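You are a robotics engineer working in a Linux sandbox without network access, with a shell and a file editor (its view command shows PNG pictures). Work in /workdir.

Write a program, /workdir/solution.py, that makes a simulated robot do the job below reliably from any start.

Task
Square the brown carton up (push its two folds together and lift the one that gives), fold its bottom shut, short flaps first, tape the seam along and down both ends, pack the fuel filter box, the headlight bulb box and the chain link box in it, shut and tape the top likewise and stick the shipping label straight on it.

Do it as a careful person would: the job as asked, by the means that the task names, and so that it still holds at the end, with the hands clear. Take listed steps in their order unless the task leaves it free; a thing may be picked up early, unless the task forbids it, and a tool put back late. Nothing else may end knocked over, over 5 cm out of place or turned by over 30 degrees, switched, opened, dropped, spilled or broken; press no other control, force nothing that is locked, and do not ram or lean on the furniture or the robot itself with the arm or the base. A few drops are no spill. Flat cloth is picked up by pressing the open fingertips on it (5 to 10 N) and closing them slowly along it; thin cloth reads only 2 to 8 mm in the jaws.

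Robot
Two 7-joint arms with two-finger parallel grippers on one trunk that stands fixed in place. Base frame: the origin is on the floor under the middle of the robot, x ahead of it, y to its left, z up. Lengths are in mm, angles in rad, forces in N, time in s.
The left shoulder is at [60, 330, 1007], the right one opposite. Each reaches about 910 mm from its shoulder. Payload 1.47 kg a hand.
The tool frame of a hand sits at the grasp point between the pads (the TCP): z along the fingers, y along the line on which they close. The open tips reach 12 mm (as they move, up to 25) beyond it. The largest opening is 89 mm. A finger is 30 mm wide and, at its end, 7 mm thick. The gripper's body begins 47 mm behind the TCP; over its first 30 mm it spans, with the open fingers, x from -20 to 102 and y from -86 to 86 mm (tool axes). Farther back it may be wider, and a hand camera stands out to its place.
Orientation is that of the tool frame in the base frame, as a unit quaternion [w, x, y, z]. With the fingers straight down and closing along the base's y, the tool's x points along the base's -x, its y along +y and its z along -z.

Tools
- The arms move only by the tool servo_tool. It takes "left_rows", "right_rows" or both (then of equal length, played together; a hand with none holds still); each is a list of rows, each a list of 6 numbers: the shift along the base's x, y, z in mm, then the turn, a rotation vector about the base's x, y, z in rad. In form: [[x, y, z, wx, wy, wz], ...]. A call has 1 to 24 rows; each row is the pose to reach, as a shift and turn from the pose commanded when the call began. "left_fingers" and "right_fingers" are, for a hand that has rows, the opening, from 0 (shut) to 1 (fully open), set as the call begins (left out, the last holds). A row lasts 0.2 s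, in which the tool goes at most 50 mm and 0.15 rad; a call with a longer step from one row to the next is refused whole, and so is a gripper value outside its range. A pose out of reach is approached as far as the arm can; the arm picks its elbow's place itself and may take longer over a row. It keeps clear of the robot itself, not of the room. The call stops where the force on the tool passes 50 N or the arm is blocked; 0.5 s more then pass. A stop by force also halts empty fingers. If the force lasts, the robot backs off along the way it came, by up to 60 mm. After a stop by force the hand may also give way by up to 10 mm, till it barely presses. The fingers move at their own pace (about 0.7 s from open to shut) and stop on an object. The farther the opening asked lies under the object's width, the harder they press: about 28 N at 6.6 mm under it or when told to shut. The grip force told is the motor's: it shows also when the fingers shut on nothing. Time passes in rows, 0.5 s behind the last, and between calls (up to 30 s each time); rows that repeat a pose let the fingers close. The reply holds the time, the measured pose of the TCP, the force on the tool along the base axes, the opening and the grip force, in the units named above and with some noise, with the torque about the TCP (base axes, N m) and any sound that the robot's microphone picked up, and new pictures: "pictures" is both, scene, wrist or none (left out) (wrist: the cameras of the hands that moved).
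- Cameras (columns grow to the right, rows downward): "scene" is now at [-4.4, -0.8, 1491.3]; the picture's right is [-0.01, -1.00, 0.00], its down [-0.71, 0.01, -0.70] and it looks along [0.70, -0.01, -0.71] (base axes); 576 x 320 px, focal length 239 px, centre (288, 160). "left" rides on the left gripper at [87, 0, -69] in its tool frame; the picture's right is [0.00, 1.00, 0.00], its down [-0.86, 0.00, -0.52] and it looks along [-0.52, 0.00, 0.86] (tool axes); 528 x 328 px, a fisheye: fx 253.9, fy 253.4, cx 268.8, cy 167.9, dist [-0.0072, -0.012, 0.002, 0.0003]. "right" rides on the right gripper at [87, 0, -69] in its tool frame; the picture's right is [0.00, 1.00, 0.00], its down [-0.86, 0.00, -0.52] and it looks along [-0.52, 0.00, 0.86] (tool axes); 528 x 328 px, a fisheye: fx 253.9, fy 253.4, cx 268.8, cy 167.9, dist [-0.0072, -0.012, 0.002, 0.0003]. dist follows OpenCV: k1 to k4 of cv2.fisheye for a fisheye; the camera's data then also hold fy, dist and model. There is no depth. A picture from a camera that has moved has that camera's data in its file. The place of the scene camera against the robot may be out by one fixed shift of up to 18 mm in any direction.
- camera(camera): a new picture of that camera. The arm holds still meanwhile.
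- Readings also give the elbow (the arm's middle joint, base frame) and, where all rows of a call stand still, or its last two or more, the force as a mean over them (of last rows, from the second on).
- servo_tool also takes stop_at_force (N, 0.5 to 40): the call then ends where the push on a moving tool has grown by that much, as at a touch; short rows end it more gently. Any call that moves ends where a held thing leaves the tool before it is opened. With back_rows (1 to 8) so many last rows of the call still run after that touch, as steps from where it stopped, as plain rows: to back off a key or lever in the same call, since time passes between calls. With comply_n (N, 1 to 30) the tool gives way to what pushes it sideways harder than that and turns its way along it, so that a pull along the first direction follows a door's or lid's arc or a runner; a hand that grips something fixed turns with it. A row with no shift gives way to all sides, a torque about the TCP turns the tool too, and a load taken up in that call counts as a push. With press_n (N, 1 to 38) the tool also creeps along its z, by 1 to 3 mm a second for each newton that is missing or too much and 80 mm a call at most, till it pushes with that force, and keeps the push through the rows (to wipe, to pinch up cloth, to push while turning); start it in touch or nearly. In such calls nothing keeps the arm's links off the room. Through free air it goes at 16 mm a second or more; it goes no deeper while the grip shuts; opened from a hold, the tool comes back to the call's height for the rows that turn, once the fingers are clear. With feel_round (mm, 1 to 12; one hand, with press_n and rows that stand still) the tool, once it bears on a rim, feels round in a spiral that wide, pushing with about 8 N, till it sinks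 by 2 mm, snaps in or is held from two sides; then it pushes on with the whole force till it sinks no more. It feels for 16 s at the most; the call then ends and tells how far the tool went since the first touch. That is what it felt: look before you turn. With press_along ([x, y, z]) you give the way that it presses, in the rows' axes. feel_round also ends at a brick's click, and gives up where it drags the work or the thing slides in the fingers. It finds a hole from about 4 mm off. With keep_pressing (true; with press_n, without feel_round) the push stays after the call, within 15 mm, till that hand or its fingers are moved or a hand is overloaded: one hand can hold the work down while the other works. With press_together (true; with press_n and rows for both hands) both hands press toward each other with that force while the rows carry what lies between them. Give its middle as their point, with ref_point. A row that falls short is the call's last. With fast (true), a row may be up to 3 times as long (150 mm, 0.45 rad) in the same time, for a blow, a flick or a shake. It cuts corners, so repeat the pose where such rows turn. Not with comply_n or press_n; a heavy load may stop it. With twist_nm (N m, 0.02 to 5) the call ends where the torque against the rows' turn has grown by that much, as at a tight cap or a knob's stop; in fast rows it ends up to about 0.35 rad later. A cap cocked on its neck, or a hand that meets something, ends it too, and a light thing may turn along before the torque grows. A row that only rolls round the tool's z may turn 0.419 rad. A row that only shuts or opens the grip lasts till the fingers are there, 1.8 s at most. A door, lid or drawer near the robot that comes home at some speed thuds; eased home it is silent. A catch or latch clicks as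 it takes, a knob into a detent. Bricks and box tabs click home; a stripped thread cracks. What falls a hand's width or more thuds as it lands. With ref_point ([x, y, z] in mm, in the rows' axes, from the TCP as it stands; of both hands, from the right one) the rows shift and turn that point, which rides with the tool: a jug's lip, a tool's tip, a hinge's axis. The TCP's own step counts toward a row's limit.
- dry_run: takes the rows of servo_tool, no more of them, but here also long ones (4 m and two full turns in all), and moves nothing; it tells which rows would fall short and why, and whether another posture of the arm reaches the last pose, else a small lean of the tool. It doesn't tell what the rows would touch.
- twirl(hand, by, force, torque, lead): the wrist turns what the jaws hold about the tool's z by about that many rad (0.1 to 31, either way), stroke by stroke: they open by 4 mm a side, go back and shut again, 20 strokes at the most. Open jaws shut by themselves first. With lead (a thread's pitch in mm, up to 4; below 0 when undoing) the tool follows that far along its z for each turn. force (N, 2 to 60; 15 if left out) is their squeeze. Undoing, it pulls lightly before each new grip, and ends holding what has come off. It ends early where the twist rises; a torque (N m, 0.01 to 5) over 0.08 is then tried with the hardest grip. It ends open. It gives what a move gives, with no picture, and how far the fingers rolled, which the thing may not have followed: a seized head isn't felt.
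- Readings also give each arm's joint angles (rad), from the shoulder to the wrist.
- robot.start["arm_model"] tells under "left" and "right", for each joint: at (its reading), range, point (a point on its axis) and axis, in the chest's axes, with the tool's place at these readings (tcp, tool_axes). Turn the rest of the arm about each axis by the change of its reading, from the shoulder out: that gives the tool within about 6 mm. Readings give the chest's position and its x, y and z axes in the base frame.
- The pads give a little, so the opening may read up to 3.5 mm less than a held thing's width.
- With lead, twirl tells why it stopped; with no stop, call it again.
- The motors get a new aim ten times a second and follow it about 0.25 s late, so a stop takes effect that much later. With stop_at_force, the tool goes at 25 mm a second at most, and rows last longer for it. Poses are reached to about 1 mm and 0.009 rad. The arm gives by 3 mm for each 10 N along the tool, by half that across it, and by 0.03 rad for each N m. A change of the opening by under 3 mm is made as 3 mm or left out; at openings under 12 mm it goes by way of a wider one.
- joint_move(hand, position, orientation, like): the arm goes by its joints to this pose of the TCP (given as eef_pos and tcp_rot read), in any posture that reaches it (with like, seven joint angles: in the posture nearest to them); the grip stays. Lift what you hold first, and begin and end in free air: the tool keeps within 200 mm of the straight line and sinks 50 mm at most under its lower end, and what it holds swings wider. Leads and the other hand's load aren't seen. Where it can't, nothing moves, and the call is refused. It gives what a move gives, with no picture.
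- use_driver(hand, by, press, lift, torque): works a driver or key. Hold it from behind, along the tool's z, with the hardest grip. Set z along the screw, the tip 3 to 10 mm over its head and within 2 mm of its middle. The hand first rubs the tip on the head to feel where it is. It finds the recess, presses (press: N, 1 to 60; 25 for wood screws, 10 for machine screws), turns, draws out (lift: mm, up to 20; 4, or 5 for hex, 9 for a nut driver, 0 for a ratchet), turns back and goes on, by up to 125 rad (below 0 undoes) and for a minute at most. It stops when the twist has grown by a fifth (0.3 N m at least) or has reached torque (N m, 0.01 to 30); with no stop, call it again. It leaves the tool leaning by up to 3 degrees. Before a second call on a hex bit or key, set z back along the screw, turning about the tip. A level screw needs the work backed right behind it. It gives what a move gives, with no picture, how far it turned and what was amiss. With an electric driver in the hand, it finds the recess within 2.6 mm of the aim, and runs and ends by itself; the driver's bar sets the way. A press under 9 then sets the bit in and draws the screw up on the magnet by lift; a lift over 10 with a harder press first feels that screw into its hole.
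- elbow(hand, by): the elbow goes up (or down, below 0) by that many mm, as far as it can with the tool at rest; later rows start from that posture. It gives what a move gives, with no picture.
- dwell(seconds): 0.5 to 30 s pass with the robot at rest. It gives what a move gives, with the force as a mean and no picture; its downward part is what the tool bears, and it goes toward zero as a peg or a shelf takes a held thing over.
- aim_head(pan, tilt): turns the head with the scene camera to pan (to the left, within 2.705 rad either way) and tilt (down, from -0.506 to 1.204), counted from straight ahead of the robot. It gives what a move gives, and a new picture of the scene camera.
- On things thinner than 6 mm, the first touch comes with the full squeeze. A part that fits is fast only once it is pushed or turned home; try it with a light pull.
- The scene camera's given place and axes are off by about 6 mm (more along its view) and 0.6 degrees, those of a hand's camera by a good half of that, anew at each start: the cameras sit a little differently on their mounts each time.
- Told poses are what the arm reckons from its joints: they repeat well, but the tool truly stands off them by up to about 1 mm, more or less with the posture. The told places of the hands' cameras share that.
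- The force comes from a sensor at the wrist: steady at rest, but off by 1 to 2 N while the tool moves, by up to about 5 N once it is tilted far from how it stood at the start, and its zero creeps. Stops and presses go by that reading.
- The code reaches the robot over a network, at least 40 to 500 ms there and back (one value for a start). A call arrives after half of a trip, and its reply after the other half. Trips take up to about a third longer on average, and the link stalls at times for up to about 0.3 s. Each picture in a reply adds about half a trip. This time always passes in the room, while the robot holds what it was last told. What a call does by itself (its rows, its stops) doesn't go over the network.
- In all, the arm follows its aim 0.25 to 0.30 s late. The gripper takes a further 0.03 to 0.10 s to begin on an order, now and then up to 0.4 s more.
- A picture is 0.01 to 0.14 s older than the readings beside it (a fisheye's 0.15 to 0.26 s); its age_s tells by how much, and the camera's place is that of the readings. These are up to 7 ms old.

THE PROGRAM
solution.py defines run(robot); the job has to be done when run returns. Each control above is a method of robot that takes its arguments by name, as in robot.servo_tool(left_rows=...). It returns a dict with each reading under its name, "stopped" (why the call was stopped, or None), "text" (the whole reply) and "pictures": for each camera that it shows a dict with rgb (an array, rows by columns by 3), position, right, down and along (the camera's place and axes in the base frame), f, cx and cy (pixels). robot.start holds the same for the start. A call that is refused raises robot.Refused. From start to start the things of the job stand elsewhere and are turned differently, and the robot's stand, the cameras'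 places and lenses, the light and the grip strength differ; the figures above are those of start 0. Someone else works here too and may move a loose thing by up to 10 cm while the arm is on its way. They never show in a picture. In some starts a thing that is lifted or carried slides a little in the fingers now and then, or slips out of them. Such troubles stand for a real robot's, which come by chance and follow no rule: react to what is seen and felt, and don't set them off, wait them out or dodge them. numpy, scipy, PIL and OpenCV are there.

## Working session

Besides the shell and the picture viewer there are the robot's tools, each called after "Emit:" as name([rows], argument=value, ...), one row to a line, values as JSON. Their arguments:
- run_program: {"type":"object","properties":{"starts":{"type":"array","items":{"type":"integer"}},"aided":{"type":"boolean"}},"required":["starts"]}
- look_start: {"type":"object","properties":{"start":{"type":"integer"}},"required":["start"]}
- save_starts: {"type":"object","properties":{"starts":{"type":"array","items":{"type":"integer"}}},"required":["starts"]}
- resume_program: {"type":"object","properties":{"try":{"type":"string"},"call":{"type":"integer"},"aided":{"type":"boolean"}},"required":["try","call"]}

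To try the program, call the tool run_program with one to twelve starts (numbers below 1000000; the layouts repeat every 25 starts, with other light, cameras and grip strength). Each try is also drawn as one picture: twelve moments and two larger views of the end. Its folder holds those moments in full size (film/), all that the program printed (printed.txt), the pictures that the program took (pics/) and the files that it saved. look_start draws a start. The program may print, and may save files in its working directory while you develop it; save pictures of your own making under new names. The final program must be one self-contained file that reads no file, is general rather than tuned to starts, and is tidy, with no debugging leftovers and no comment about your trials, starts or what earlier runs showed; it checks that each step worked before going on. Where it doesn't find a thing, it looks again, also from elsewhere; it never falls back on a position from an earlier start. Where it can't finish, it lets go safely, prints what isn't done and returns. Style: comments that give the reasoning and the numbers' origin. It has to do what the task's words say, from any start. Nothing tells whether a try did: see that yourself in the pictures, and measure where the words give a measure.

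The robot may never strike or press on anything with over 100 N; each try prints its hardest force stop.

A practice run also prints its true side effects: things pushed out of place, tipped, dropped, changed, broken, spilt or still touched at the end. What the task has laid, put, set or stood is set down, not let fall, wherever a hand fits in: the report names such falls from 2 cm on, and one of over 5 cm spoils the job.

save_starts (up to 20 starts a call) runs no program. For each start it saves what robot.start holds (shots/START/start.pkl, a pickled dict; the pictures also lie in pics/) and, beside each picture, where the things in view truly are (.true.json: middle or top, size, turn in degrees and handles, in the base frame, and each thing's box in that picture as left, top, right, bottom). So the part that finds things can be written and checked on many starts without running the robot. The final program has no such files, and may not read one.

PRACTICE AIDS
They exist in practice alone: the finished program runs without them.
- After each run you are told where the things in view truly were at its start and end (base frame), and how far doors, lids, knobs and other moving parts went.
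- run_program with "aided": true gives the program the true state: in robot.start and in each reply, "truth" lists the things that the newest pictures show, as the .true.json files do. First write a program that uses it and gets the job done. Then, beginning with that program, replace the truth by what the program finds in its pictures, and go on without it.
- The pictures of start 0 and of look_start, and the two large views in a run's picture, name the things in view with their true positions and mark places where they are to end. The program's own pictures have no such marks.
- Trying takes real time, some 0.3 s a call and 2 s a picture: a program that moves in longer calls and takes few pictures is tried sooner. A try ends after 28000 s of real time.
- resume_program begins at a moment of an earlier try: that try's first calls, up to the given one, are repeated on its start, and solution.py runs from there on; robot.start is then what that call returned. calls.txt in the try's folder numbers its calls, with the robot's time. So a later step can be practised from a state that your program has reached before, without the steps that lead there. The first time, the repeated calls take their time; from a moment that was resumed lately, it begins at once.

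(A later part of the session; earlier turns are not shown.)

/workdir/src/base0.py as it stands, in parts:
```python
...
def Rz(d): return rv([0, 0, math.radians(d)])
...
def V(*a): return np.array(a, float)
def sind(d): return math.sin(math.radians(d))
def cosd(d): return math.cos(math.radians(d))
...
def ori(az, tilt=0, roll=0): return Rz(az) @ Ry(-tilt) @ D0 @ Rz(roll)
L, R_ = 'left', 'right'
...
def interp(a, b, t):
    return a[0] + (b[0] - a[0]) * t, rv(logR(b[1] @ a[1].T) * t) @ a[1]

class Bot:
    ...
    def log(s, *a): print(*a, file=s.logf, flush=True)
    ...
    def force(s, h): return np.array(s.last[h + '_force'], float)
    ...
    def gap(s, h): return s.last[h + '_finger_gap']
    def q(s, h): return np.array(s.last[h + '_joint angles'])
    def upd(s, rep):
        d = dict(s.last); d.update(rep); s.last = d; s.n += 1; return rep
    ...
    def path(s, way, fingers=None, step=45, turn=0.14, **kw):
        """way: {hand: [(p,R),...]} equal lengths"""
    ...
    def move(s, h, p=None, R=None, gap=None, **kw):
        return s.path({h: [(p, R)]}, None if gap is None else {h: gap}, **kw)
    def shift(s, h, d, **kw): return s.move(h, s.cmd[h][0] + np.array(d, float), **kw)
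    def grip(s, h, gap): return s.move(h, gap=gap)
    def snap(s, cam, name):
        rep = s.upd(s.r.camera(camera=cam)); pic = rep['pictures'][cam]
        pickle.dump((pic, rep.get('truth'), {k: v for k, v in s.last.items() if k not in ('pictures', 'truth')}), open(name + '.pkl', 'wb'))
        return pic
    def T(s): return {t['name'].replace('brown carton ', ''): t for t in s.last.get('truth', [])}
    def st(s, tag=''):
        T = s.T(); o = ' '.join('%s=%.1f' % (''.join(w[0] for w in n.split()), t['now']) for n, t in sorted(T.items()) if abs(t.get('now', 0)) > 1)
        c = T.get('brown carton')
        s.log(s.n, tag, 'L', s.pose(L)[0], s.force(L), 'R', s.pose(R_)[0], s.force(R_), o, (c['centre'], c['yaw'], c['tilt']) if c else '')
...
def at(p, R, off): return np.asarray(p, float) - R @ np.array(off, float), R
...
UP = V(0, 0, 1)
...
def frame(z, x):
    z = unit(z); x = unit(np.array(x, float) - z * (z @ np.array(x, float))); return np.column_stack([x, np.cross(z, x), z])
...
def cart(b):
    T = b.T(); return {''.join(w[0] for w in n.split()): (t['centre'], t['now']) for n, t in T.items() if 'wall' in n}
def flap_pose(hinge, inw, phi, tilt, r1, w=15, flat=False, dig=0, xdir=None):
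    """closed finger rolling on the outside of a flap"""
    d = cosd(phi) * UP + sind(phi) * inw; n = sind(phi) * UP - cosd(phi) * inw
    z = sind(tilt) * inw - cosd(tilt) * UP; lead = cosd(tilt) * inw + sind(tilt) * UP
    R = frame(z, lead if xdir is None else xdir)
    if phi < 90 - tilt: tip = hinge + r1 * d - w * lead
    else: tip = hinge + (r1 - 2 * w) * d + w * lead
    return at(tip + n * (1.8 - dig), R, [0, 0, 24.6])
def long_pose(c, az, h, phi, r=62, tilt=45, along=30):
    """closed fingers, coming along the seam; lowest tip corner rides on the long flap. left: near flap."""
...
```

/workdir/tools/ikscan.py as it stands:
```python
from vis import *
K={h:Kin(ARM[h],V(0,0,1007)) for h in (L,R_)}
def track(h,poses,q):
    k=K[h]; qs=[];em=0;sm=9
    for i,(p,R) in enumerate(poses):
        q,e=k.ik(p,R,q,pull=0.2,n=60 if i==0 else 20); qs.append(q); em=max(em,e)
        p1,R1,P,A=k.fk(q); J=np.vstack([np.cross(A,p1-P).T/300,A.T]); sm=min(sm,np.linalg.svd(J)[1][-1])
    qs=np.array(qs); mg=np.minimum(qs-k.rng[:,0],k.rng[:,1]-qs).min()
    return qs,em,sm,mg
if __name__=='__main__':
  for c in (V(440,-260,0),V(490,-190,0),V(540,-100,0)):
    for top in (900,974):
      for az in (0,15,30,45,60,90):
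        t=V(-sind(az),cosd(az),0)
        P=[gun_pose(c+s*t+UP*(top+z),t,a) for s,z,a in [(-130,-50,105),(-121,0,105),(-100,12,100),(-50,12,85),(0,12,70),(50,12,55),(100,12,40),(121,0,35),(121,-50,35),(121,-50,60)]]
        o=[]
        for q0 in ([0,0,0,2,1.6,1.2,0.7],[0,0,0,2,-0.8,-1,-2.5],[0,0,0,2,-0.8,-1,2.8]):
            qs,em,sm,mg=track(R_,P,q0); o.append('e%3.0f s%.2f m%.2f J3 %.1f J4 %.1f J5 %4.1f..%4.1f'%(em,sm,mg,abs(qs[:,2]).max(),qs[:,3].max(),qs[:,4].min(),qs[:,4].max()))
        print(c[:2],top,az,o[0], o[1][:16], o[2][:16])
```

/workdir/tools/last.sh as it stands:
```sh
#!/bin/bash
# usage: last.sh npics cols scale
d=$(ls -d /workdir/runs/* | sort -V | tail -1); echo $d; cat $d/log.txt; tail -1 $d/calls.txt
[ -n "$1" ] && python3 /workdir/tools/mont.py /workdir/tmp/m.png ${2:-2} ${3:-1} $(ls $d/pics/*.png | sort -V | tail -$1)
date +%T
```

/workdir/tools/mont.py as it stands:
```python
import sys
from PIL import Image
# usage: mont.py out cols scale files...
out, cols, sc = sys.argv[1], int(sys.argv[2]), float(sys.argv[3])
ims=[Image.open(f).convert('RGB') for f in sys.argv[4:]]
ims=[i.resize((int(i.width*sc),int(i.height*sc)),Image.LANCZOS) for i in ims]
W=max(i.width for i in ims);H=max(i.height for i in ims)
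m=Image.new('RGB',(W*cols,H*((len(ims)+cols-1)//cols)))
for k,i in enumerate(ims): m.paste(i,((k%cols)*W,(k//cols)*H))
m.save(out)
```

```bash
cd /workdir
cat > src/e10.py <<'EOF'
def run(robot):
    b = Bot(robot)
    c = V(492, -190.5, 924); az = -2; M = Rz(az)
    up = lambda pr, z: (pr[0] + z * UP, pr[1])
    def lp(h, sx, phi, r=62, tilt=50, along=50):
        sg = 1 if h == L else -1
        inw = M @ V(-sx, 0, 0)
        hinge = c + 48 * UP - 76.9 * inw + M @ V(0, sg * along, 0)
        d = cosd(phi) * UP + sind(phi) * inw; n = sind(phi) * UP - cosd(phi) * inw
        R = ori(az - 90 * sg, tilt)
        side = np.sign(R[:, 1] @ inw)
        if phi <= 90: return at(hinge + r * d + 1.8 * n, R, [-15, 7 * side, 24.6])
        return at(hinge + (r - 14) * d + 1.8 * n, R, [-15, -7 * side, 24.6])
    b.path({h: [(b.cmd[h][0] + V(0, 0, 70), None)] for h in (L, R_)})
    b.shift(L, [0, 120, 0])
    R = ori(az, 28)
    hold = at(c + M @ V(5, 0, 45.8), R, [-15, 0, 12.5])
    b.path({R_: [up(hold, 110)]}, {R_: 89})
    b.path({R_: [up(hold, 30)]}); b.st('above')
    b.path({R_: [up(hold, 0)]}, step=8); b.st('hold')
    b.path({R_: [up(hold, -10)]}, step=8); b.st('hold')
    b.path({L: [(lp(L, 1, -18)[0] + V(0, 80, 50), lp(L, 1, -18)[1]), lp(L, 1, -18)]}, step=25); b.st('ready')
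    cur = -20
    for top in (10, 30, 60):
        b.path({L: [lp(L, 1, p) for p in np.arange(cur + 10, top + 1, 10)]}); b.st('fold %d' % top); cur = top
    b.snap('scene', 'a')
    b.path({R_: [(hold[0] + M @ V(-15, 0, 30), R), (hold[0] + M @ V(-40, 0, 110), R)]}, step=15); b.st('off')
    b.path({R_: [up(lp(R_, -1, -18), 60), lp(R_, -1, -18)]}, {R_: 0}, step=25); b.st('ready')
    for pl, pr in (((70, 80, 90), (-10, 0, 10)), ((90, 90, 90), (20, 30, 40)), ((90,) * 5, (50, 60, 70, 80, 90)), ((100,), (100,)), ((110,), (110,))):
        b.path({L: [lp(L, 1, p) for p in pl], R_: [lp(R_, -1, p) for p in pr]}); b.st('fold %d %d' % (pl[-1], pr[-1]))
    b.snap('scene', 'b')
    ph = np.arange(100, 19, -10)
    b.path({L: [lp(L, 1, p) for p in ph], R_: [lp(R_, -1, p) for p in ph]}); b.st('rel')
    b.snap('scene', 'c'); b.log(cart(b))
EOF
cat src/base0.py src/e10.py > solution.py
```

```text
(no output)
```

Emit:
resume_program(try="015_start2", call=69, aided=true)

```text
start 2: the program ran to its end; ended at 172 s after 21 calls; force stops 2, the hardest at 58 N; side effects: lot carton right bottom is still touched; lot carton back bottom is still touched; picture: runs/017_start2/film.png
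truly, at the start (base frame, mm): brown carton middle [550.0, -185.0, 802.0], turned -90.0 degrees; fuel filter box middle [477.0, 179.0, 822.0], turned -147.0 degrees; brown carton inside top [508.0, -185.0, 878.0], turned -90.0 degrees; headlight bulb box middle [433.0, 63.0, 820.0], turned -59.0 degrees; chain link box middle [627.0, 164.0, 814.0], turned -51.0 degrees; shipping label middle [622.0, 40.0, 875.0], turned -90.0 degrees; brown carton left bottom flap middle [468.0, -155.0, 808.0], turned to 0.0 degrees (shut 90.0, open 0.0); brown carton front bottom flap middle [464.0, -185.0, 802.0], turned to 0.0 degrees (shut 90.0, open 0.0); brown carton back bottom flap middle [464.0, -335.0, 811.0], turned to 0.0 degrees (shut 90.0, open 0.0); brown carton left wall middle [550.0, -155.0, 808.0], turned to 2.0 degrees (shut 90.0, open 0.0); brown carton back wall middle [550.0, -335.0, 811.0], turned to 178.0 degrees (shut 90.0, open 0.0); brown carton left top flap middle [632.0, -155.0, 808.0], turned to 0.0 degrees (shut 90.0, open 0.0); label stand middle [640.0, 40.0, 837.0], turned -90.0 degrees; brown carton front top flap middle [636.0, -185.0, 802.0], turned to 0.0 degrees (shut 90.0, open 0.0); brown carton back top flap middle [636.0, -335.0, 811.0], turned to 0.0 degrees (shut 90.0, open 0.0)
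truly, at the end (base frame, mm): brown carton middle [371.0, -229.0, 924.0], turned -72.0 degrees; fuel filter box middle [477.0, 179.0, 822.0], turned -147.0 degrees; brown carton inside top [444.0, -205.0, 966.0], turned -72.0 degrees; headlight bulb box middle [433.0, 63.0, 820.0], turned -59.0 degrees; chain link box middle [627.0, 164.0, 814.0], turned -51.0 degrees; shipping label middle [622.0, 40.0, 875.0], turned -90.0 degrees; brown carton right bottom flap middle [468.0, -273.0, 967.0], turned to 91.8 degrees (shut 90.0, open 0.0); brown carton back bottom flap middle [519.0, -187.0, 1010.0], turned to 0.2 degrees (shut 90.0, open 0.0); brown carton right wall middle [478.0, -310.0, 924.0], turned to 87.4 degrees (shut 90.0, open 0.0); brown carton front bottom flap middle [371.0, -229.0, 1010.0], turned to 0.5 degrees (shut 90.0, open 0.0); brown carton back wall middle [519.0, -187.0, 924.0], turned to 92.6 degrees (shut 90.0, open 0.0); brown carton left bottom flap middle [422.0, -141.0, 980.0], turned to 71.3 degrees (shut 90.0, open 0.0); brown carton left wall middle [412.0, -107.0, 924.0], turned to 87.4 degrees (shut 90.0, open 0.0); brown carton right top flap middle [478.0, -310.0, 842.0], turned to -0.0 degrees (shut 90.0, open 0.0); brown carton back top flap middle [518.0, -188.0, 838.0], turned to 0.8 degrees (shut 90.0, open 0.0); brown carton front top flap middle [372.0, -229.0, 838.0], turned to 1.2 degrees (shut 90.0, open 0.0)
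truly, parts that move: brown carton left bottom flap turns from 90 (shut) to 0 (open) degrees: 0 at the start, 0 to 99.5 on the way, 71.3 at the end; brown carton front bottom flap turns from 90 (shut) to 0 (open) degrees: 0 at the start, -5.7 to 0.7 on the way, 0.5 at the end; brown carton back bottom flap turns from 90 (shut) to 0 (open) degrees: 0 at the start, 0 to 14.2 on the way, 0.2 at the end; brown carton left wall turns from 90 (shut) to 0 (open) degrees: 2 at the start, 2 to 89.1 on the way, 87.4 at the end; brown carton back wall turns from 90 (shut) to 0 (open) degrees: 178 at the start, 90.8 to 178 on the way, 92.6 at the end; brown carton left top flap turns from 90 (shut) to 0 (open) degrees: 0 at the start, 0 to 1.2 on the way, 1.2 at the end; brown carton front top flap turns from 90 (shut) to 0 (open) degrees: 0 at the start, -0.4 to 3.3 on the way, 1.2 at the end; brown carton back top flap turns from 90 (shut) to 0 (open) degrees: 0 at the start, -1.3 to 2 on the way, 0.8 at the end
```

```bash
cd /workdir && tools/last.sh 3 2 1.3
```

```text
/workdir/runs/017_start2
4 above L [ 491.7    3.1 1081.9] [-0.4 -0.2  0.3] R [ 503.6 -191.1 1017.7] [-0.9  0.2  0.5] bw=90.9 ftf=1.6 lbf=71.3 lw=89.1 rbf=72.4 rw=89.1 ([415.0, -187.0, 924.0], -92.0, 90)
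5 hold L [ 491.8    3.1 1081.8] [-0.4 -0.2  0.2] R [ 504.  -190.7  989.7] [ 0.7 -0.4  4.5] bw=91.0 fbf=-3.1 ftf=2.0 lbf=87.8 lw=89.0 rbf=88.4 rw=89.0 ([414.0, -187.0, 924.0], -92.0, 90)
6 hold L [ 491.8    3.1 1081.8] [-0.1 -0.5  0.2] R [ 504.  -190.6  980.7] [ 0.5 -0.1  5.9] bw=91.0 fbf=-5.7 ftf=2.3 lbf=96.7 lw=89.0 rbf=97.3 rw=89.0 ([414.0, -187.0, 924.0], -92.0, 90)
7 ready L [ 598.4 -135.3 1058.3] [0.  0.2 0.4] R [ 504.4 -190.3  979.7] [ 0.2 -0.4  5.1] bw=91.0 fbf=-5.7 ftf=2.4 lbf=97.5 lw=89.0 rbf=98.1 rw=89.0 ([414.0, -187.0, 924.0], -92.0, 90)
8 fold 10 L [ 568.9 -133.8 1061.5] [ 1.7 -0.4  1.2] R [ 504.1 -190.2  978.7] [-1.2  0.   3.4] bbf=5.6 bw=92.6 fbf=-2.9 ftf=3.3 lbf=99.2 lw=87.4 rbf=99.6 rw=87.4 ([409.0, -187.0, 924.0], -90.0, 90)
9 fold 30 L [ 549.2 -132.5 1053.9] [2.4 0.2 1.9] R [ 503.8 -190.4  978.3] [-1.9  0.2  3.1] bbf=7.7 bw=92.6 fbf=-1.3 lbf=99.0 ltf=1.2 lw=87.4 rbf=99.2 rw=87.4 ([395.0, -198.0, 924.0], -84.0, 90)
10 fold 60 L [ 528.1 -130.7 1035.8] [ 6.2 -0.7  4.8] R [ 502.8 -190.5  977.7] [-4.6 -0.4  3.2] bbf=14.2 btf=-1.1 bw=92.6 fbf=-1.3 lbf=99.5 ltf=1.2 lw=87.4 rbf=99.5 rw=87.4 ([383.0, -210.0, 924.0], -79.0, 90)
12 off L [ 524.1 -132.7 1032.9] [0.9 0.7 2.7] R [ 463.5 -189.3 1097.4] [-0.5  0.1  0.3] bbf=4.4 btf=-1.3 bw=92.6 fbf=-1.3 ftf=2.2 lbf=71.3 ltf=1.2 lw=87.4 rbf=87.3 rw=87.4 ([374.0, -223.0, 924.0], -75.0, 90)
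13 ready L [ 524.7 -132.4 1032.2] [0.  0.1 0.8] R [ 385.3 -246.4 1061.8] [-0.7  1.2 10.5] bbf=1.9 btf=-1.2 bw=92.5 ftf=2.1 lbf=71.3 ltf=1.2 lw=87.5 rbf=86.1 rw=87.5 ([371.0, -224.0, 924.0], -75.0, 90)
14 fold 90 10 L [ 519.3 -132.9 1030.8] [ 0.   1.9 39.4] R [ 413.8 -246.7 1060.7] [-0.6 -0.7  0.7] bbf=8.4 bw=91.0 lbf=71.3 ltf=1.2 lw=89.0 rbf=77.3 rw=89.0 ([374.0, -227.0, 924.0], -75.0, 90)
15 fold 90 40 L [ 519.1 -132.8 1030.5] [-0.6  1.7 39.2] R [ 443.4 -248.3 1048.1] [-0.5 -0.5  0.6] bbf=8.6 bw=90.9 lbf=71.3 ltf=1.2 lw=89.1 rbf=77.4 rw=89.1 ([375.0, -227.0, 924.0], -75.0, 90)
16 fold 90 90 L [ 519.1 -132.8 1030.5] [-1.1  1.7 39.2] R [ 466.9 -248.6 1001.6] [-0.4 -0.3  1.2] bbf=8.9 bw=90.9 lbf=71.3 lw=89.1 rbf=86.5 rw=89.1 ([375.0, -227.0, 924.0], -75.0, 90)
17 fold 100 100 L [ 520.6 -132.4 1030.4] [-2.2  4.  49.1] R [ 466.6 -248.6  992.8] [ 0.1 -0.7  1.4] bbf=9.5 btf=2.0 bw=90.8 lbf=71.3 lw=89.1 rbf=93.6 rw=89.1 ([377.0, -227.0, 924.0], -75.0, 90)
18 STOP row 1 (left hand): the force on the tool passed its limit at 58 N (the readings
18 fold 110 110 L [ 522.2 -131.  1031. ] [-0.7  1.9  3.6] R [ 467.4 -249.2  992.7] [-0.7 -1.1  1.4] bw=92.6 ftf=1.2 lbf=71.3 lw=87.4 rbf=94.0 rw=87.4 ([371.0, -229.0, 924.0], -72.0, 90)
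20 STOP row 3 (left hand): the force on the tool passed its limit at 50 N (the readings
20 rel L [ 521.9 -132.2 1032.1] [-0.3  0.7  2.4] R [ 466.9 -248.2  995.3] [-0.9 -0.2  1.5] bw=92.6 ftf=1.2 lbf=71.3 lw=87.4 rbf=91.7 rw=87.4 ([371.0, -229.0, 924.0], -72.0, 90)
{'rw': ([478.0, -310.0, 924.0], 87.4), 'bw': ([519.0, -187.0, 924.0], 92.6), 'lw': ([412.0, -107.0, 924.0], 87.4)}
90 172.0 s camera
00:33:17
```

```bash
cd /workdir && cat > src/e11.py <<'EOF'
def run(robot):
    b = Bot(robot)
    c = V(492, -190.5, 924); e = V(0, 1, 0)
    def fp(s, p):
        tilt = float(np.interp(p, [110, 170], [35, 22]))
        hinge = c + s * 105 * e + 44 * UP; inw = -s * e
        if p <= 100: return flap_pose(c + s * 106.7 * e + 44 * UP, inw, p, 35, 68)
        d = cosd(p) * UP + sind(p) * inw; n = sind(p) * UP - cosd(p) * inw
        z = sind(tilt) * inw - cosd(tilt) * UP; lead = cosd(tilt) * inw + sind(tilt) * UP
        return at(hinge + 38 * d + 3.5 * n, frame(z, lead), [-15, 0, 24.6])
    def sf(phis, **kw): b.path({h: [fp(s, p) for p in phis] for h, s in ((L, 1), (R_, -1))}, **kw)
    def cyc(top, wait=0):
        sf(np.arange(70, top + 1, 10)); b.st('fold %d' % top)
        if wait: b.upd(robot.dwell(seconds=wait)); b.st('held')
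        sf(np.arange(top - 10, 59, -10)); b.st('rel')
    cyc(130); cyc(130, 30); cyc(140); cyc(140); cyc(140, 30); cyc(150)
    b.snap('scene', 'b')
EOF
cat src/base0.py src/e11.py > solution.py
```

```text
(no output)
```

Emit:
resume_program(try="015_start2", call=69, aided=true)

```text
start 2: the program ran to its end; ended at 231 s after 15 calls; force stops 0; side effects: none; picture: runs/018_start2/film.png
truly, at the start (base frame, mm): brown carton middle [550.0, -185.0, 802.0], turned -90.0 degrees; fuel filter box middle [477.0, 179.0, 822.0], turned -147.0 degrees; brown carton inside top [508.0, -185.0, 878.0], turned -90.0 degrees; headlight bulb box middle [433.0, 63.0, 820.0], turned -59.0 degrees; chain link box middle [627.0, 164.0, 814.0], turned -51.0 degrees; shipping label middle [622.0, 40.0, 875.0], turned -90.0 degrees; brown carton left bottom flap middle [468.0, -155.0, 808.0], turned to 0.0 degrees (shut 90.0, open 0.0); brown carton front bottom flap middle [464.0, -185.0, 802.0], turned to 0.0 degrees (shut 90.0, open 0.0); brown carton back bottom flap middle [464.0, -335.0, 811.0], turned to 0.0 degrees (shut 90.0, open 0.0); brown carton left wall middle [550.0, -155.0, 808.0], turned to 2.0 degrees (shut 90.0, open 0.0); brown carton back wall middle [550.0, -335.0, 811.0], turned to 178.0 degrees (shut 90.0, open 0.0); brown carton left top flap middle [632.0, -155.0, 808.0], turned to 0.0 degrees (shut 90.0, open 0.0); label stand middle [640.0, 40.0, 837.0], turned -90.0 degrees; brown carton front top flap middle [636.0, -185.0, 802.0], turned to 0.0 degrees (shut 90.0, open 0.0); brown carton back top flap middle [636.0, -335.0, 811.0], turned to 0.0 degrees (shut 90.0, open 0.0)
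truly, at the end (base frame, mm): brown carton middle [415.0, -186.0, 924.0], turned -91.0 degrees; fuel filter box middle [477.0, 179.0, 822.0], turned -147.0 degrees; brown carton inside top [491.0, -188.0, 966.0], turned -91.0 degrees; headlight bulb box middle [433.0, 63.0, 820.0], turned -59.0 degrees; chain link box middle [627.0, 164.0, 814.0], turned -51.0 degrees; shipping label middle [622.0, 40.0, 875.0], turned -90.0 degrees; brown carton left bottom flap middle [492.0, -121.0, 973.0], turned to 83.1 degrees (shut 90.0, open 0.0); brown carton right bottom flap middle [491.0, -259.0, 973.0], turned to 83.3 degrees (shut 90.0, open 0.0); brown carton right wall middle [489.0, -297.0, 924.0], turned to 88.1 degrees (shut 90.0, open 0.0); brown carton left wall middle [494.0, -83.0, 924.0], turned to 88.1 degrees (shut 90.0, open 0.0); brown carton front bottom flap middle [415.0, -186.0, 1010.0], turned to 0.3 degrees (shut 90.0, open 0.0); brown carton back bottom flap middle [568.0, -194.0, 1010.0], turned to 0.0 degrees (shut 90.0, open 0.0); brown carton back wall middle [568.0, -194.0, 924.0], turned to 91.9 degrees (shut 90.0, open 0.0); brown carton left top flap middle [494.0, -84.0, 842.0], turned to 1.1 degrees (shut 90.0, open 0.0); brown carton right top flap middle [489.0, -297.0, 842.0], turned to -0.0 degrees (shut 90.0, open 0.0); brown carton front top flap middle [415.0, -186.0, 838.0], turned to 0.9 degrees (shut 90.0, open 0.0)
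truly, parts that move: brown carton left bottom flap turns from 90 (shut) to 0 (open) degrees: 0 at the start, 0 to 143.9 on the way, 83.1 at the end; brown carton front bottom flap turns from 90 (shut) to 0 (open) degrees: 0 at the start, 0 to 0.3 on the way, 0.3 at the end; brown carton back bottom flap turns from 90 (shut) to 0 (open) degrees: 0 at the start, 0 to 0 on the way, 0 at the end; brown carton left wall turns from 90 (shut) to 0 (open) degrees: 2 at the start, 2 to 89.1 on the way, 88.1 at the end; brown carton back wall turns from 90 (shut) to 0 (open) degrees: 178 at the start, 90.9 to 178 on the way, 91.9 at the end; brown carton left top flap turns from 90 (shut) to 0 (open) degrees: 0 at the start, 0 to 1.2 on the way, 1.1 at the end; brown carton front top flap turns from 90 (shut) to 0 (open) degrees: 0 at the start, 0 to 1.8 on the way, 0.9 at the end; brown carton back top flap turns from 90 (shut) to 0 (open) degrees: 0 at the start, 0 to 0.6 on the way, 0.6 at the end
```

```bash
cd /workdir && tools/last.sh
```

```text
/workdir/runs/018_start2
1 fold 130 L [ 491.5 -117.9  976.3] [ 0.8 -1.1  3.2] R [ 491.8 -263.6  976.4] [-1.1  0.7  3.7] bw=91.0 ftf=1.7 lbf=124.2 ltf=1.2 lw=89.0 rbf=124.8 rw=89.0 ([415.0, -187.0, 924.0], -92.0, 90)
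2 rel L [ 491.6 -113.8 1017.3] [-0.4  0.2  0.3] R [ 491.3 -267.3 1016.6] [-0.3 -0.3  0.1] bw=91.0 ftf=1.6 lbf=71.3 ltf=1.2 lw=89.0 rbf=72.4 rw=89.0 ([415.0, -187.0, 924.0], -92.0, 90)
3 fold 130 L [ 491.3 -117.8  976.2] [ 0.6 -1.7  3.1] R [ 491.8 -263.2  976. ] [-0.4  0.3  3.6] bw=91.2 ftf=1.5 lbf=124.3 ltf=1.2 lw=88.8 rbf=125.4 rw=88.8 ([415.0, -187.0, 924.0], -91.0, 90)
4 held L [ 491.1 -117.6  976.2] [ 0.4 -1.5  3.6] R [ 491.7 -263.   975.9] [-0.2  0.6  3.4] bw=91.3 ftf=1.5 lbf=124.4 ltf=1.2 lw=88.7 rbf=125.4 rw=88.7 ([415.0, -187.0, 924.0], -91.0, 90)
5 rel L [ 492.3 -114.1 1017.5] [-0.1 -0.2 -0.2] R [ 491.3 -267.  1017. ] [-0.3 -0.3  0.5] bw=91.3 ftf=1.3 lbf=71.3 ltf=1.2 lw=88.7 rbf=72.4 rw=88.7 ([415.0, -187.0, 924.0], -91.0, 90)
6 fold 140 L [ 491.5 -115.5  971.7] [ 0.2 -2.   3. ] R [ 491.4 -265.9  970.8] [-0.9  1.1  4. ] bw=91.4 ftf=1.3 lbf=132.5 ltf=1.2 lw=88.6 rbf=134.7 rw=88.6 ([415.0, -187.0, 924.0], -91.0, 90)
7 rel L [ 491.8 -114.5 1017.5] [-0.3 -0.2 -0.1] R [ 491.7 -267.3 1016.8] [-0.3 -0.5  0.1] bw=91.4 ftf=1.4 lbf=73.5 ltf=1.2 lw=88.6 rbf=74.6 rw=88.6 ([415.0, -187.0, 924.0], -91.0, 90)
8 fold 140 L [ 491.  -115.1  971.2] [ 0.2 -2.1  3.2] R [ 491.2 -266.1  970.6] [-0.8  0.5  3.9] bw=91.5 ftf=1.8 lbf=132.9 ltf=1.2 lw=88.5 rbf=134.9 rw=88.5 ([414.0, -187.0, 924.0], -91.0, 90)
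9 rel L [ 491.8 -113.7 1017.6] [-0.2 -0.1 -0.3] R [ 491.  -267.6 1017.1] [-0.2 -0.5  0. ] bw=91.5 ftf=1.5 lbf=75.0 ltf=1.2 lw=88.5 rbf=76.1 rw=88.5 ([415.0, -187.0, 924.0], -91.0, 90)
10 fold 140 L [ 491.2 -114.4  970.8] [-0.1 -2.8  2.5] R [ 491.3 -265.4  970.7] [-0.9  0.8  4. ] bw=91.5 ftf=1.5 lbf=134.2 ltf=1.2 lw=88.5 rbf=134.8 rw=88.5 ([414.0, -187.0, 924.0], -91.0, 90)
11 held L [ 491.4 -114.3  970.6] [-0.3 -2.2  2.7] R [ 491.5 -265.5  970.4] [-0.1  1.1  3.2] bw=91.6 lbf=134.4 ltf=1.1 lw=88.4 rbf=135.2 rw=88.4 ([414.0, -186.0, 924.0], -91.0, 90)
12 rel L [ 491.7 -114.1 1017.6] [-0.1 -0.6  0.1] R [ 491.1 -267.3 1017.2] [-0.2  0.   0. ] bw=91.8 lbf=80.8 ltf=1.1 lw=88.2 rbf=80.9 rw=88.2 ([414.0, -186.0, 924.0], -91.0, 90)
13 fold 150 L [ 491.3 -110.9  966. ] [ 0.2 -3.7  1.5] R [ 491.7 -269.8  965.9] [-0.4  1.4  3. ] bw=92.1 lbf=143.9 ltf=1.1 lw=87.9 rbf=145.1 rw=87.9 ([414.0, -186.0, 924.0], -91.0, 90)
14 rel L [ 491.5 -114.4 1017.6] [ 0.1 -0.1 -0.1] R [ 491.7 -266.9 1017.5] [-0.3 -0.4  0.3] bw=91.9 lbf=83.1 ltf=1.1 lw=88.1 rbf=83.3 rw=88.1 ([415.0, -186.0, 924.0], -91.0, 90)
84 230.8 s camera
00:36:44
```

```bash
cd /workdir
cat > src/e12.py <<'EOF'
def run(robot):
    b = Bot(robot)
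    c = V(491.5, -190, 924); e = V(0, 1, 0); az = -1
    def fp(s, p):
        tilt = float(np.interp(p, [110, 170], [35, 22]))
        hinge = c + s * 105 * e + 44 * UP; inw = -s * e
        if p <= 100: return flap_pose(c + s * 106.7 * e + 44 * UP, inw, p, 35, 68)
        d = cosd(p) * UP + sind(p) * inw; n = sind(p) * UP - cosd(p) * inw
        z = sind(tilt) * inw - cosd(tilt) * UP; lead = cosd(tilt) * inw + sind(tilt) * UP
        return at(hinge + 38 * d + 3.5 * n, frame(z, lead), [-15, 0, 24.6])
    def sf(phis, **kw): b.path({h: [fp(s, p) for p in phis] for h, s in ((L, 1), (R_, -1))}, **kw)
    sf(np.arange(70, 151, 10)); b.upd(robot.dwell(seconds=10)); sf(np.arange(140, 59, -10)); b.st('rel')
    b.path({h: [(b.cmd[h][0] + V(0, 0, 70), None)] for h in (L, R_)})
    up = lambda pr, z: (pr[0] + z * UP, pr[1])
    lp = lambda h, p: long_pose(c, az, h, p, along=26)
    b.path({h: [up(lp(h, -18), 50), lp(h, -18)] for h in (L, R_)}, step=25); b.st('ready')
    def lp(h, p): return long_pose(c, az, h, p, along=float(np.interp(p, [0, 90], [0, 0])), r=58)
    def lf(phis, **kw): b.path({h: [lp(h, p) for p in phis] for h in (L, R_)}, **kw)
    cur = -20
    for top in (20, 50, 70, 90, 100, 110):
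        lf(np.arange(cur + 10, top + 1, 10)); b.st('fold %d' % top); cur = top
    b.snap('scene', 'a'); b.upd(robot.dwell(seconds=15)); b.st('held')
    lf(np.arange(100, 19, -10)); b.st('rel')
    b.snap('scene', 'b'); b.log(cart(b))
EOF
cat src/base0.py src/e12.py > solution.py
```

```text
(no output)
```

Emit:
resume_program(try="018_start2", call=84, aided=true)

```text
start 2: the program ran to its end; ended at 277 s after 15 calls; force stops 0; side effects: none; picture: runs/019_start2/film.png
truly, at the start (base frame, mm): brown carton middle [550.0, -185.0, 802.0], turned -90.0 degrees; fuel filter box middle [477.0, 179.0, 822.0], turned -147.0 degrees; brown carton inside top [508.0, -185.0, 878.0], turned -90.0 degrees; headlight bulb box middle [433.0, 63.0, 820.0], turned -59.0 degrees; chain link box middle [627.0, 164.0, 814.0], turned -51.0 degrees; shipping label middle [622.0, 40.0, 875.0], turned -90.0 degrees; brown carton left bottom flap middle [468.0, -155.0, 808.0], turned to 0.0 degrees (shut 90.0, open 0.0); brown carton front bottom flap middle [464.0, -185.0, 802.0], turned to 0.0 degrees (shut 90.0, open 0.0); brown carton back bottom flap middle [464.0, -335.0, 811.0], turned to 0.0 degrees (shut 90.0, open 0.0); brown carton left wall middle [550.0, -155.0, 808.0], turned to 2.0 degrees (shut 90.0, open 0.0); brown carton back wall middle [550.0, -335.0, 811.0], turned to 178.0 degrees (shut 90.0, open 0.0); brown carton left top flap middle [632.0, -155.0, 808.0], turned to 0.0 degrees (shut 90.0, open 0.0); label stand middle [640.0, 40.0, 837.0], turned -90.0 degrees; brown carton front top flap middle [636.0, -185.0, 802.0], turned to 0.0 degrees (shut 90.0, open 0.0); brown carton back top flap middle [636.0, -335.0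, 811.0], turned to 0.0 degrees (shut 90.0, open 0.0)
truly, at the end (base frame, mm): brown carton middle [414.0, -188.0, 924.0], turned -90.0 degrees; fuel filter box middle [477.0, 179.0, 822.0], turned -147.0 degrees; brown carton inside top [491.0, -188.0, 966.0], turned -90.0 degrees; headlight bulb box middle [433.0, 63.0, 820.0], turned -59.0 degrees; chain link box middle [627.0, 164.0, 814.0], turned -51.0 degrees; shipping label middle [622.0, 40.0, 875.0], turned -90.0 degrees; brown carton front bottom flap middle [445.0, -188.0, 995.0], turned to 53.3 degrees (shut 90.0, open 0.0); brown carton back bottom flap middle [537.0, -194.0, 995.0], turned to 53.3 degrees (shut 90.0, open 0.0); brown carton left bottom flap middle [490.0, -122.0, 969.0], turned to 88.7 degrees (shut 90.0, open 0.0); brown carton right bottom flap middle [493.0, -259.0, 969.0], turned to 88.7 degrees (shut 90.0, open 0.0); brown carton back wall middle [568.0, -194.0, 924.0], turned to 92.4 degrees (shut 90.0, open 0.0); brown carton left wall middle [491.0, -84.0, 924.0], turned to 87.6 degrees (shut 90.0, open 0.0); brown carton right wall middle [491.0, -298.0, 924.0], turned to 87.6 degrees (shut 90.0, open 0.0); brown carton front top flap middle [415.0, -188.0, 838.0], turned to 0.7 degrees (shut 90.0, open 0.0); brown carton back top flap middle [567.0, -194.0, 838.0], turned to 1.3 degrees (shut 90.0, open 0.0); brown carton left top flap middle [491.0, -85.0, 842.0], turned to 1.1 degrees (shut 90.0, open 0.0)
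truly, parts that move: brown carton left bottom flap turns from 90 (shut) to 0 (open) degrees: 0 at the start, 0 to 144.9 on the way, 88.7 at the end; brown carton front bottom flap turns from 90 (shut) to 0 (open) degrees: 0 at the start, 0 to 90.3 on the way, 53.3 at the end; brown carton back bottom flap turns from 90 (shut) to 0 (open) degrees: 0 at the start, 0 to 90.4 on the way, 53.3 at the end; brown carton left wall turns from 90 (shut) to 0 (open) degrees: 2 at the start, 2 to 89.1 on the way, 87.6 at the end; brown carton back wall turns from 90 (shut) to 0 (open) degrees: 178 at the start, 90.9 to 178 on the way, 92.4 at the end; brown carton left top flap turns from 90 (shut) to 0 (open) degrees: 0 at the start, 0 to 1.2 on the way, 1.1 at the end; brown carton front top flap turns from 90 (shut) to 0 (open) degrees: 0 at the start, -2.3 to 1.8 on the way, 0.7 at the end; brown carton back top flap turns from 90 (shut) to 0 (open) degrees: 0 at the start, 0 to 4.6 on the way, 1.3 at the end
```

```bash
cd /workdir && tools/last.sh 2 2 1.3
```

```text
/workdir/runs/019_start2
3 rel L [ 491.7 -113.  1017.5] [ 0.1 -0.1 -0.1] R [ 491.2 -266.9 1017. ] [-0.4 -0.2  0. ] bw=92.2 lbf=87.9 ltf=1.1 lw=87.8 rbf=88.0 rw=87.8 ([415.0, -186.0, 924.0], -91.0, 90)
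5 ready L [ 386.2 -155.3 1058.1] [-0.1  0.1  0. ] R [ 595.1 -224.5 1057.9] [-0.5 -0.6  0.5] bw=92.2 lbf=87.9 lw=87.8 rbf=88.0 rw=87.8 ([415.0, -186.0, 924.0], -91.0, 90)
6 fold 20 L [ 421.3 -183.6 1054.8] [-5.1  0.1  0.7] R [ 558.6 -199.  1055.3] [ 4.9 -0.9  0.5] bbf=17.4 bw=92.5 fbf=18.9 lbf=87.9 ltf=1.1 lw=87.5 rbf=87.9 rw=87.5 ([414.0, -188.0, 924.0], -90.0, 89)
7 fold 50 L [ 447.3 -184.2 1039.8] [-5.8  0.6  2.7] R [ 534.2 -199.  1040.9] [ 5.1 -1.   3.7] bbf=42.1 bw=92.4 fbf=44.7 ftf=1.5 lbf=88.5 ltf=1.1 lw=87.6 rbf=88.5 rw=87.6 ([414.0, -189.0, 924.0], -90.0, 90)
8 fold 70 L [ 459.6 -184.4 1024.3] [-3.3 -0.4  4.4] R [ 522.4 -198.7 1025. ] [ 2.  -2.1  5.6] bbf=63.4 btf=1.4 bw=92.4 fbf=64.7 lbf=89.0 ltf=1.1 lw=87.6 rbf=89.0 rw=87.6 ([414.0, -189.0, 924.0], -90.0, 90)
9 fold 90 L [ 466.  -184.  1005.8] [-0.3 -1.3  4.5] R [ 517.1 -198.9 1004.8] [-1.4 -2.8  5.7] bbf=86.5 btf=2.0 bw=92.4 fbf=85.5 lbf=89.6 lw=87.6 rbf=89.6 rw=87.6 ([415.0, -189.0, 924.0], -90.0, 90)
10 fold 100 L [ 467.  -184.  1001.4] [ 1.  -1.5  7. ] R [ 517.8 -198.7 1001.1] [-3.5 -2.4 12.8] bbf=90.3 btf=2.7 bw=92.4 fbf=90.3 lbf=90.2 lw=87.6 rbf=90.1 rw=87.6 ([416.0, -189.0, 924.0], -90.0, 90)
11 fold 110 L [ 469.1 -183.6 1000.9] [ 4.3 -1.7 15.9] R [ 520.3 -199.2 1000.7] [-5.5 -2.  24. ] bbf=90.4 btf=4.6 bw=92.4 fbf=90.3 ftf=-2.3 lbf=90.4 lw=87.6 rbf=90.3 rw=87.6 ([419.0, -189.0, 924.0], -90.0, 90)
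13 held L [ 469.2 -183.5 1000.9] [ 4.  -1.6 16.1] R [ 520.5 -199.  1000.7] [-5.2 -1.9 24.2] bbf=90.4 btf=4.6 bw=92.4 fbf=90.3 ftf=-2.3 lbf=90.4 lw=87.6 rbf=90.3 rw=87.6 ([419.0, -188.0, 924.0], -90.0, 90)
14 rel L [ 425.5 -181.7 1054.8] [ 0.  -0.3 -0.1] R [ 557.  -197.8 1054. ] [-1.  -0.5  0.5] bbf=53.3 btf=1.3 bw=92.4 fbf=53.3 lbf=88.7 ltf=1.1 lw=87.6 rbf=88.7 rw=87.6 ([414.0, -188.0, 924.0], -90.0, 90)
{'bw': ([568.0, -194.0, 924.0], 92.4), 'lw': ([491.0, -84.0, 924.0], 87.6), 'rw': ([491.0, -298.0, 924.0], 87.6)}
99 276.4 s camera
00:41:28
```

```bash
cd /workdir
cat >> src/base0.py <<'EOF'
def gun_pose(p, t, alpha, tau=45, ug=35):
    u = -(cosd(alpha) * t + sind(alpha) * UP); w = -np.cross(t, UP); G = np.column_stack([u, np.cross(w, u), w])
    return np.asarray(p, float) - G @ V(237.5 - ug, -26.5, -1), G @ ori(0, tau)
def up(pr, z): return (pr[0] + z * UP, pr[1])
EOF
cat > tmp/s1.py <<'EOF'
import sys; sys.path.insert(0,'/workdir/tools')
from ikscan import *
for c in (V(440,-260,0),V(490,-190,0),V(540,-100,0)):
  for top in (900,974):
    for az in (-20,0,20):
      t=V(-sind(az),cosd(az),0); o=[]
      for tau in (30,45,60):
        P=[gun_pose(c+s*t+UP*(top+z),t,a,tau) for s,z,a in [(-130,-50,105),(-121,0,105),(-100,12,100),(-50,12,85),(0,12,70),(50,12,55),(100,12,40),(121,0,35),(121,-50,35),(121,-50,60)]]
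        qs,em,sm,mg=track(R_,P,[0,0,0,2,0,1.2,0]); o.append('e%3.0f s%.2f m%.2f J2 %4.1f J3 %.1f J5 %4.1f..%4.1f J6 %4.1f'%(em,sm,mg,qs[:,1].min(),abs(qs[:,2]).max(),qs[:,4].min(),qs[:,4].max(),qs[:,5].min()))
      print(c[:2],top,az,' | '.join(o))
EOF
python3 tmp/s1.py
```

```text
[ 440. -260.] 900 -20 e  0 s0.18 m0.05 J2 -1.5 J3 0.8 J5 -1.2..-1.0 J6  0.4 | e  0 s0.30 m0.22 J2 -1.3 J3 0.6 J5 -1.0..-0.4 J6  0.7 | e  0 s0.14 m0.35 J2 -1.2 J3 0.7 J5 -0.9..-0.4 J6  0.9
[ 440. -260.] 900 0 e  0 s0.24 m0.23 J2 -1.8 J3 1.1 J5 -2.3..-1.7 J6 -1.2 | e  0 s0.42 m0.37 J2 -1.7 J3 1.0 J5 -1.2..-1.0 J6  1.1 | e  0 s0.37 m0.35 J2 -1.7 J3 0.9 J5 -1.3..-0.7 J6  1.3
[ 440. -260.] 900 20 e  0 s0.26 m0.20 J2 -1.8 J3 1.6 J5  0.7.. 1.3 J6  0.3 | e  0 s0.42 m0.18 J2 -1.8 J3 1.4 J5  0.4.. 1.1 J6  0.6 | e  0 s0.43 m0.19 J2 -1.8 J3 1.3 J5  0.3.. 1.0 J6  0.9
[ 440. -260.] 974 -20 e  0 s0.34 m0.25 J2 -1.6 J3 0.6 J5 -1.2..-0.8 J6  0.8 | e  0 s0.26 m0.37 J2 -1.3 J3 0.5 J5 -1.1..-0.4 J6  0.8 | e727 s0.02 m0.00 J2 -1.1 J3 0.6 J5 -1.3..-0.3 J6  1.1
[ 440. -260.] 974 0 e  0 s0.36 m0.40 J2 -1.5 J3 1.0 J5 -1.3..-1.0 J6  0.7 | e  0 s0.41 m0.36 J2 -1.7 J3 0.8 J5 -1.3..-1.0 J6  1.3 | e273 s0.32 m0.00 J2 -1.7 J3 1.5 J5 -1.7..-1.2 J6  1.8
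[ 440. -260.] 974 20 e  0 s0.36 m0.31 J2 -1.7 J3 1.3 J5  0.5.. 1.2 J6  0.5 | e  0 s0.44 m0.27 J2 -1.8 J3 1.2 J5  0.4.. 1.0 J6  0.8 | e  0 s0.40 m0.25 J2 -1.8 J3 1.1 J5  0.3.. 1.0 J6  1.1
[ 490. -190.] 900 -20 e  0 s0.10 m0.15 J2 -1.1 J3 0.4 J5 -1.4..-1.0 J6  0.1 | e 23 s0.03 m0.19 J2 -1.0 J3 0.4 J5 -1.0..-0.3 J6  0.4 | e 92 s0.02 m0.36 J2 -0.9 J3 0.8 J5 -0.7..-0.2 J6  0.7
[ 490. -190.] 900 0 e  0 s0.11 m0.18 J2 -1.8 J3 1.0 J5 -2.3..-1.8 J6 -1.5 | e  0 s0.34 m0.34 J2 -1.0 J3 1.0 J5 -1.1..-0.6 J6  0.4 | e  0 s0.21 m0.35 J2 -1.1 J3 1.0 J5 -0.9..-0.5 J6  0.9
[ 490. -190.] 900 20 e  0 s0.18 m0.23 J2 -1.8 J3 1.5 J5  0.6.. 1.5 J6  0.0 | e  0 s0.36 m0.18 J2 -1.8 J3 1.3 J5  0.4.. 1.2 J6  0.5 | e  0 s0.40 m0.16 J2 -1.9 J3 1.2 J5  0.3.. 1.1 J6  0.8
[ 490. -190.] 974 -20 e  0 s0.20 m0.27 J2 -1.2 J3 0.3 J5 -1.2..-0.7 J6  0.4 | e519 s0.01 m0.00 J2 -1.0 J3 0.7 J5 -1.0..-0.2 J6  0.6 | e126 s0.08 m0.00 J2 -0.9 J3 0.7 J5 -0.8..-0.2 J6  0.9
[ 490. -190.] 974 0 e  0 s0.29 m0.35 J2 -0.9 J3 0.8 J5 -1.3..-0.6 J6  0.2 | e  0 s0.30 m0.35 J2 -1.0 J3 0.8 J5 -1.1..-0.6 J6  0.7 | e  0 s0.12 m0.37 J2 -1.1 J3 0.9 J5 -1.0..-0.5 J6  1.1
[ 490. -190.] 974 20 e  0 s0.30 m0.30 J2 -1.7 J3 1.3 J5  0.5.. 1.3 J6  0.3 | e  0 s0.41 m0.24 J2 -1.8 J3 1.2 J5  0.4.. 1.2 J6  0.7 | e  0 s0.38 m0.21 J2 -1.8 J3 1.0 J5  0.3.. 1.2 J6  1.1
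[ 540. -100.] 900 -20 e 70 s0.05 m0.36 J2 -0.8 J3 0.5 J5 -1.5..-0.7 J6  0.2 | e159 s0.05 m0.16 J2 -0.8 J3 0.8 J5 -0.9..-0.3 J6  0.3 | e224 s0.06 m0.46 J2 -0.7 J3 0.7 J5 -0.6..-0.0 J6  0.6
[ 540. -100.] 900 0 e103 s0.03 m0.06 J2 -1.6 J3 1.1 J5 -2.7..-1.5 J6 -1.6 | e  6 s0.03 m0.34 J2 -0.6 J3 0.7 J5 -1.1..-0.3 J6  0.2 | e 97 s0.09 m0.30 J2 -0.6 J3 0.9 J5 -0.8..-0.3 J6  0.6
[ 540. -100.] 900 20 e  0 s0.13 m0.16 J2 -1.9 J3 1.4 J5  0.7.. 1.6 J6 -0.0 | e  0 s0.29 m0.12 J2 -1.9 J3 1.2 J5  0.5.. 1.3 J6  0.4 | e  0 s0.28 m0.05 J2 -2.0 J3 1.1 J5  0.2.. 1.4 J6  0.8
[ 540. -100.] 974 -20 e181 s0.02 m0.00 J2 -0.8 J3 1.0 J5 -1.2..-0.3 J6  0.3 | e181 s0.03 m0.33 J2 -0.8 J3 0.9 J5 -0.9..-0.2 J6  0.5 | e251 s0.04 m0.33 J2 -0.7 J3 0.8 J5 -0.7..-0.0 J6  0.8
[ 540. -100.] 974 0 e  0 s0.21 m0.37 J2 -0.6 J3 0.4 J5 -1.3..-0.3 J6 -0.1 | e 29 s0.06 m0.33 J2 -0.6 J3 0.6 J5 -1.1..-0.3 J6  0.4 | e123 s0.12 m0.06 J2 -0.6 J3 1.0 J5 -0.8..-0.1 J6  0.8
[ 540. -100.] 974 20 e  0 s0.23 m0.22 J2 -1.8 J3 1.2 J5  0.5.. 1.4 J6  0.2 | e  0 s0.33 m0.16 J2 -1.9 J3 1.1 J5  0.4.. 1.4 J6  0.6 | e  0 s0.22 m0.05 J2 -1.9 J3 1.0 J5  0.1.. 1.6 J6  1.0
```

```bash
cd /workdir && cat > src/e13.py <<'EOF'
def run(robot):
    b = Bot(robot)
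    c = V(491, -191, 924); t = V(0, 1, 0)
    b.path({h: [(b.cmd[h][0] + V(0, 0, 60), None)] for h in (L, R_)})
    b.shift(R_, [0, -150, 0])
    d = V(cosd(10), sind(10), 0); h = V(470, -609, 829) + 35 * d
    R = ori(10, 45)
    b.move(R_, h + V(0, 0, 200), R, gap=60)
    b.move(R_, h + V(0, 0, 40), R)
    b.move(R_, h + V(0, 0, 4), R, step=10); b.st('at')
    b.grip(R_, 0); b.log(b.gap(R_), b.last['right_gripper_force']); b.snap(R_, 'g3')
    b.shift(R_, [0, 0, 100], step=10); b.log(b.force(R_), b.last['right_ft_torque'], b.T()['red tape gun'])
    b.shift(R_, [-50, 0, 220], step=30)
    b.move(R_, *gun_pose(c - 200 * t + V(0, 0, 10), t, 105), step=25, turn=0.1); b.log(b.q(R_)); b.st('gun')
    RL = ori(-90, 45); hold = at(c + V(0, 70, 51.5), RL, [-15, 0, 24.5])
    b.path({L: [up(hold, 70)]}, {L: 44})
    b.path({L: [up(hold, 20)]}, step=10); b.st('hold')
    b.path({L: [up(hold, -6)]}, step=6); b.st('hold')
    b.snap(L, 'a'); b.snap('scene', 'b'); b.st('hold')
EOF
cat src/base0.py src/e13.py > solution.py
```

```text
(no output)
```

Emit:
resume_program(try="019_start2", call=99, aided=true)

```text
start 2: the program ran to its end; ended at 305 s after 16 calls; force stops 0; side effects: lot carton back bottom is still touched; lot carton front bottom is still touched; lot gun is still touched; picture: runs/020_start2/film.png
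truly, at the start (base frame, mm): brown carton middle [550.0, -185.0, 802.0], turned -90.0 degrees; fuel filter box middle [477.0, 179.0, 822.0], turned -147.0 degrees; brown carton inside top [508.0, -185.0, 878.0], turned -90.0 degrees; headlight bulb box middle [433.0, 63.0, 820.0], turned -59.0 degrees; chain link box middle [627.0, 164.0, 814.0], turned -51.0 degrees; shipping label middle [622.0, 40.0, 875.0], turned -90.0 degrees; brown carton left bottom flap middle [468.0, -155.0, 808.0], turned to 0.0 degrees (shut 90.0, open 0.0); brown carton front bottom flap middle [464.0, -185.0, 802.0], turned to 0.0 degrees (shut 90.0, open 0.0); brown carton back bottom flap middle [464.0, -335.0, 811.0], turned to 0.0 degrees (shut 90.0, open 0.0); brown carton left wall middle [550.0, -155.0, 808.0], turned to 2.0 degrees (shut 90.0, open 0.0); brown carton back wall middle [550.0, -335.0, 811.0], turned to 178.0 degrees (shut 90.0, open 0.0); brown carton left top flap middle [632.0, -155.0, 808.0], turned to 0.0 degrees (shut 90.0, open 0.0); label stand middle [640.0, 40.0, 837.0], turned -90.0 degrees; brown carton front top flap middle [636.0, -185.0, 802.0], turned to 0.0 degrees (shut 90.0, open 0.0); brown carton back top flap middle [636.0, -335.0, 811.0], turned to 0.0 degrees (shut 90.0, open 0.0)
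truly, at the end (base frame, mm): brown carton middle [414.0, -188.0, 924.0], turned -90.0 degrees; fuel filter box middle [477.0, 179.0, 822.0], turned -147.0 degrees; brown carton inside top [491.0, -188.0, 966.0], turned -90.0 degrees; headlight bulb box middle [433.0, 63.0, 820.0], turned -59.0 degrees; chain link box middle [627.0, 164.0, 814.0], turned -51.0 degrees; shipping label middle [622.0, 40.0, 875.0], turned -90.0 degrees; brown carton left bottom flap middle [489.0, -122.0, 968.0], turned to 89.7 degrees (shut 90.0, open 0.0); brown carton left wall middle [491.0, -84.0, 924.0], turned to 87.5 degrees (shut 90.0, open 0.0); brown carton front bottom flap middle [452.0, -188.0, 973.0], turned to 88.6 degrees (shut 90.0, open 0.0); red tape gun middle [493.0, -470.0, 1058.0], turned 90.0 degrees; brown carton back bottom flap middle [529.0, -194.0, 973.0], turned to 88.0 degrees (shut 90.0, open 0.0); brown carton back wall middle [568.0, -194.0, 924.0], turned to 92.5 degrees (shut 90.0, open 0.0); brown carton right bottom flap middle [492.0, -259.0, 968.0], turned to 89.6 degrees (shut 90.0, open 0.0); brown carton left top flap middle [491.0, -85.0, 841.0], turned to 1.1 degrees (shut 90.0, open 0.0); brown carton front top flap middle [415.0, -188.0, 838.0], turned to 1.0 degrees (shut 90.0, open 0.0); brown carton right wall middle [491.0, -298.0, 924.0], turned to 87.5 degrees (shut 90.0, open 0.0)
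truly, parts that move: brown carton left bottom flap turns from 90 (shut) to 0 (open) degrees: 0 at the start, 0 to 144.9 on the way, 89.7 at the end; brown carton front bottom flap turns from 90 (shut) to 0 (open) degrees: 0 at the start, 0 to 90.3 on the way, 88.6 at the end; brown carton back bottom flap turns from 90 (shut) to 0 (open) degrees: 0 at the start, 0 to 90.4 on the way, 88 at the end; brown carton left wall turns from 90 (shut) to 0 (open) degrees: 2 at the start, 2 to 88.1 on the way, 87.5 at the end; brown carton back wall turns from 90 (shut) to 0 (open) degrees: 178 at the start, 91.9 to 178 on the way, 92.5 at the end; brown carton left top flap turns from 90 (shut) to 0 (open) degrees: 0 at the start, 0 to 1.1 on the way, 1.1 at the end; brown carton front top flap turns from 90 (shut) to 0 (open) degrees: 0 at the start, -2.3 to 1.5 on the way, 1 at the end; brown carton back top flap turns from 90 (shut) to 0 (open) degrees: 0 at the start, 0 to 4.6 on the way, 1 at the end
```

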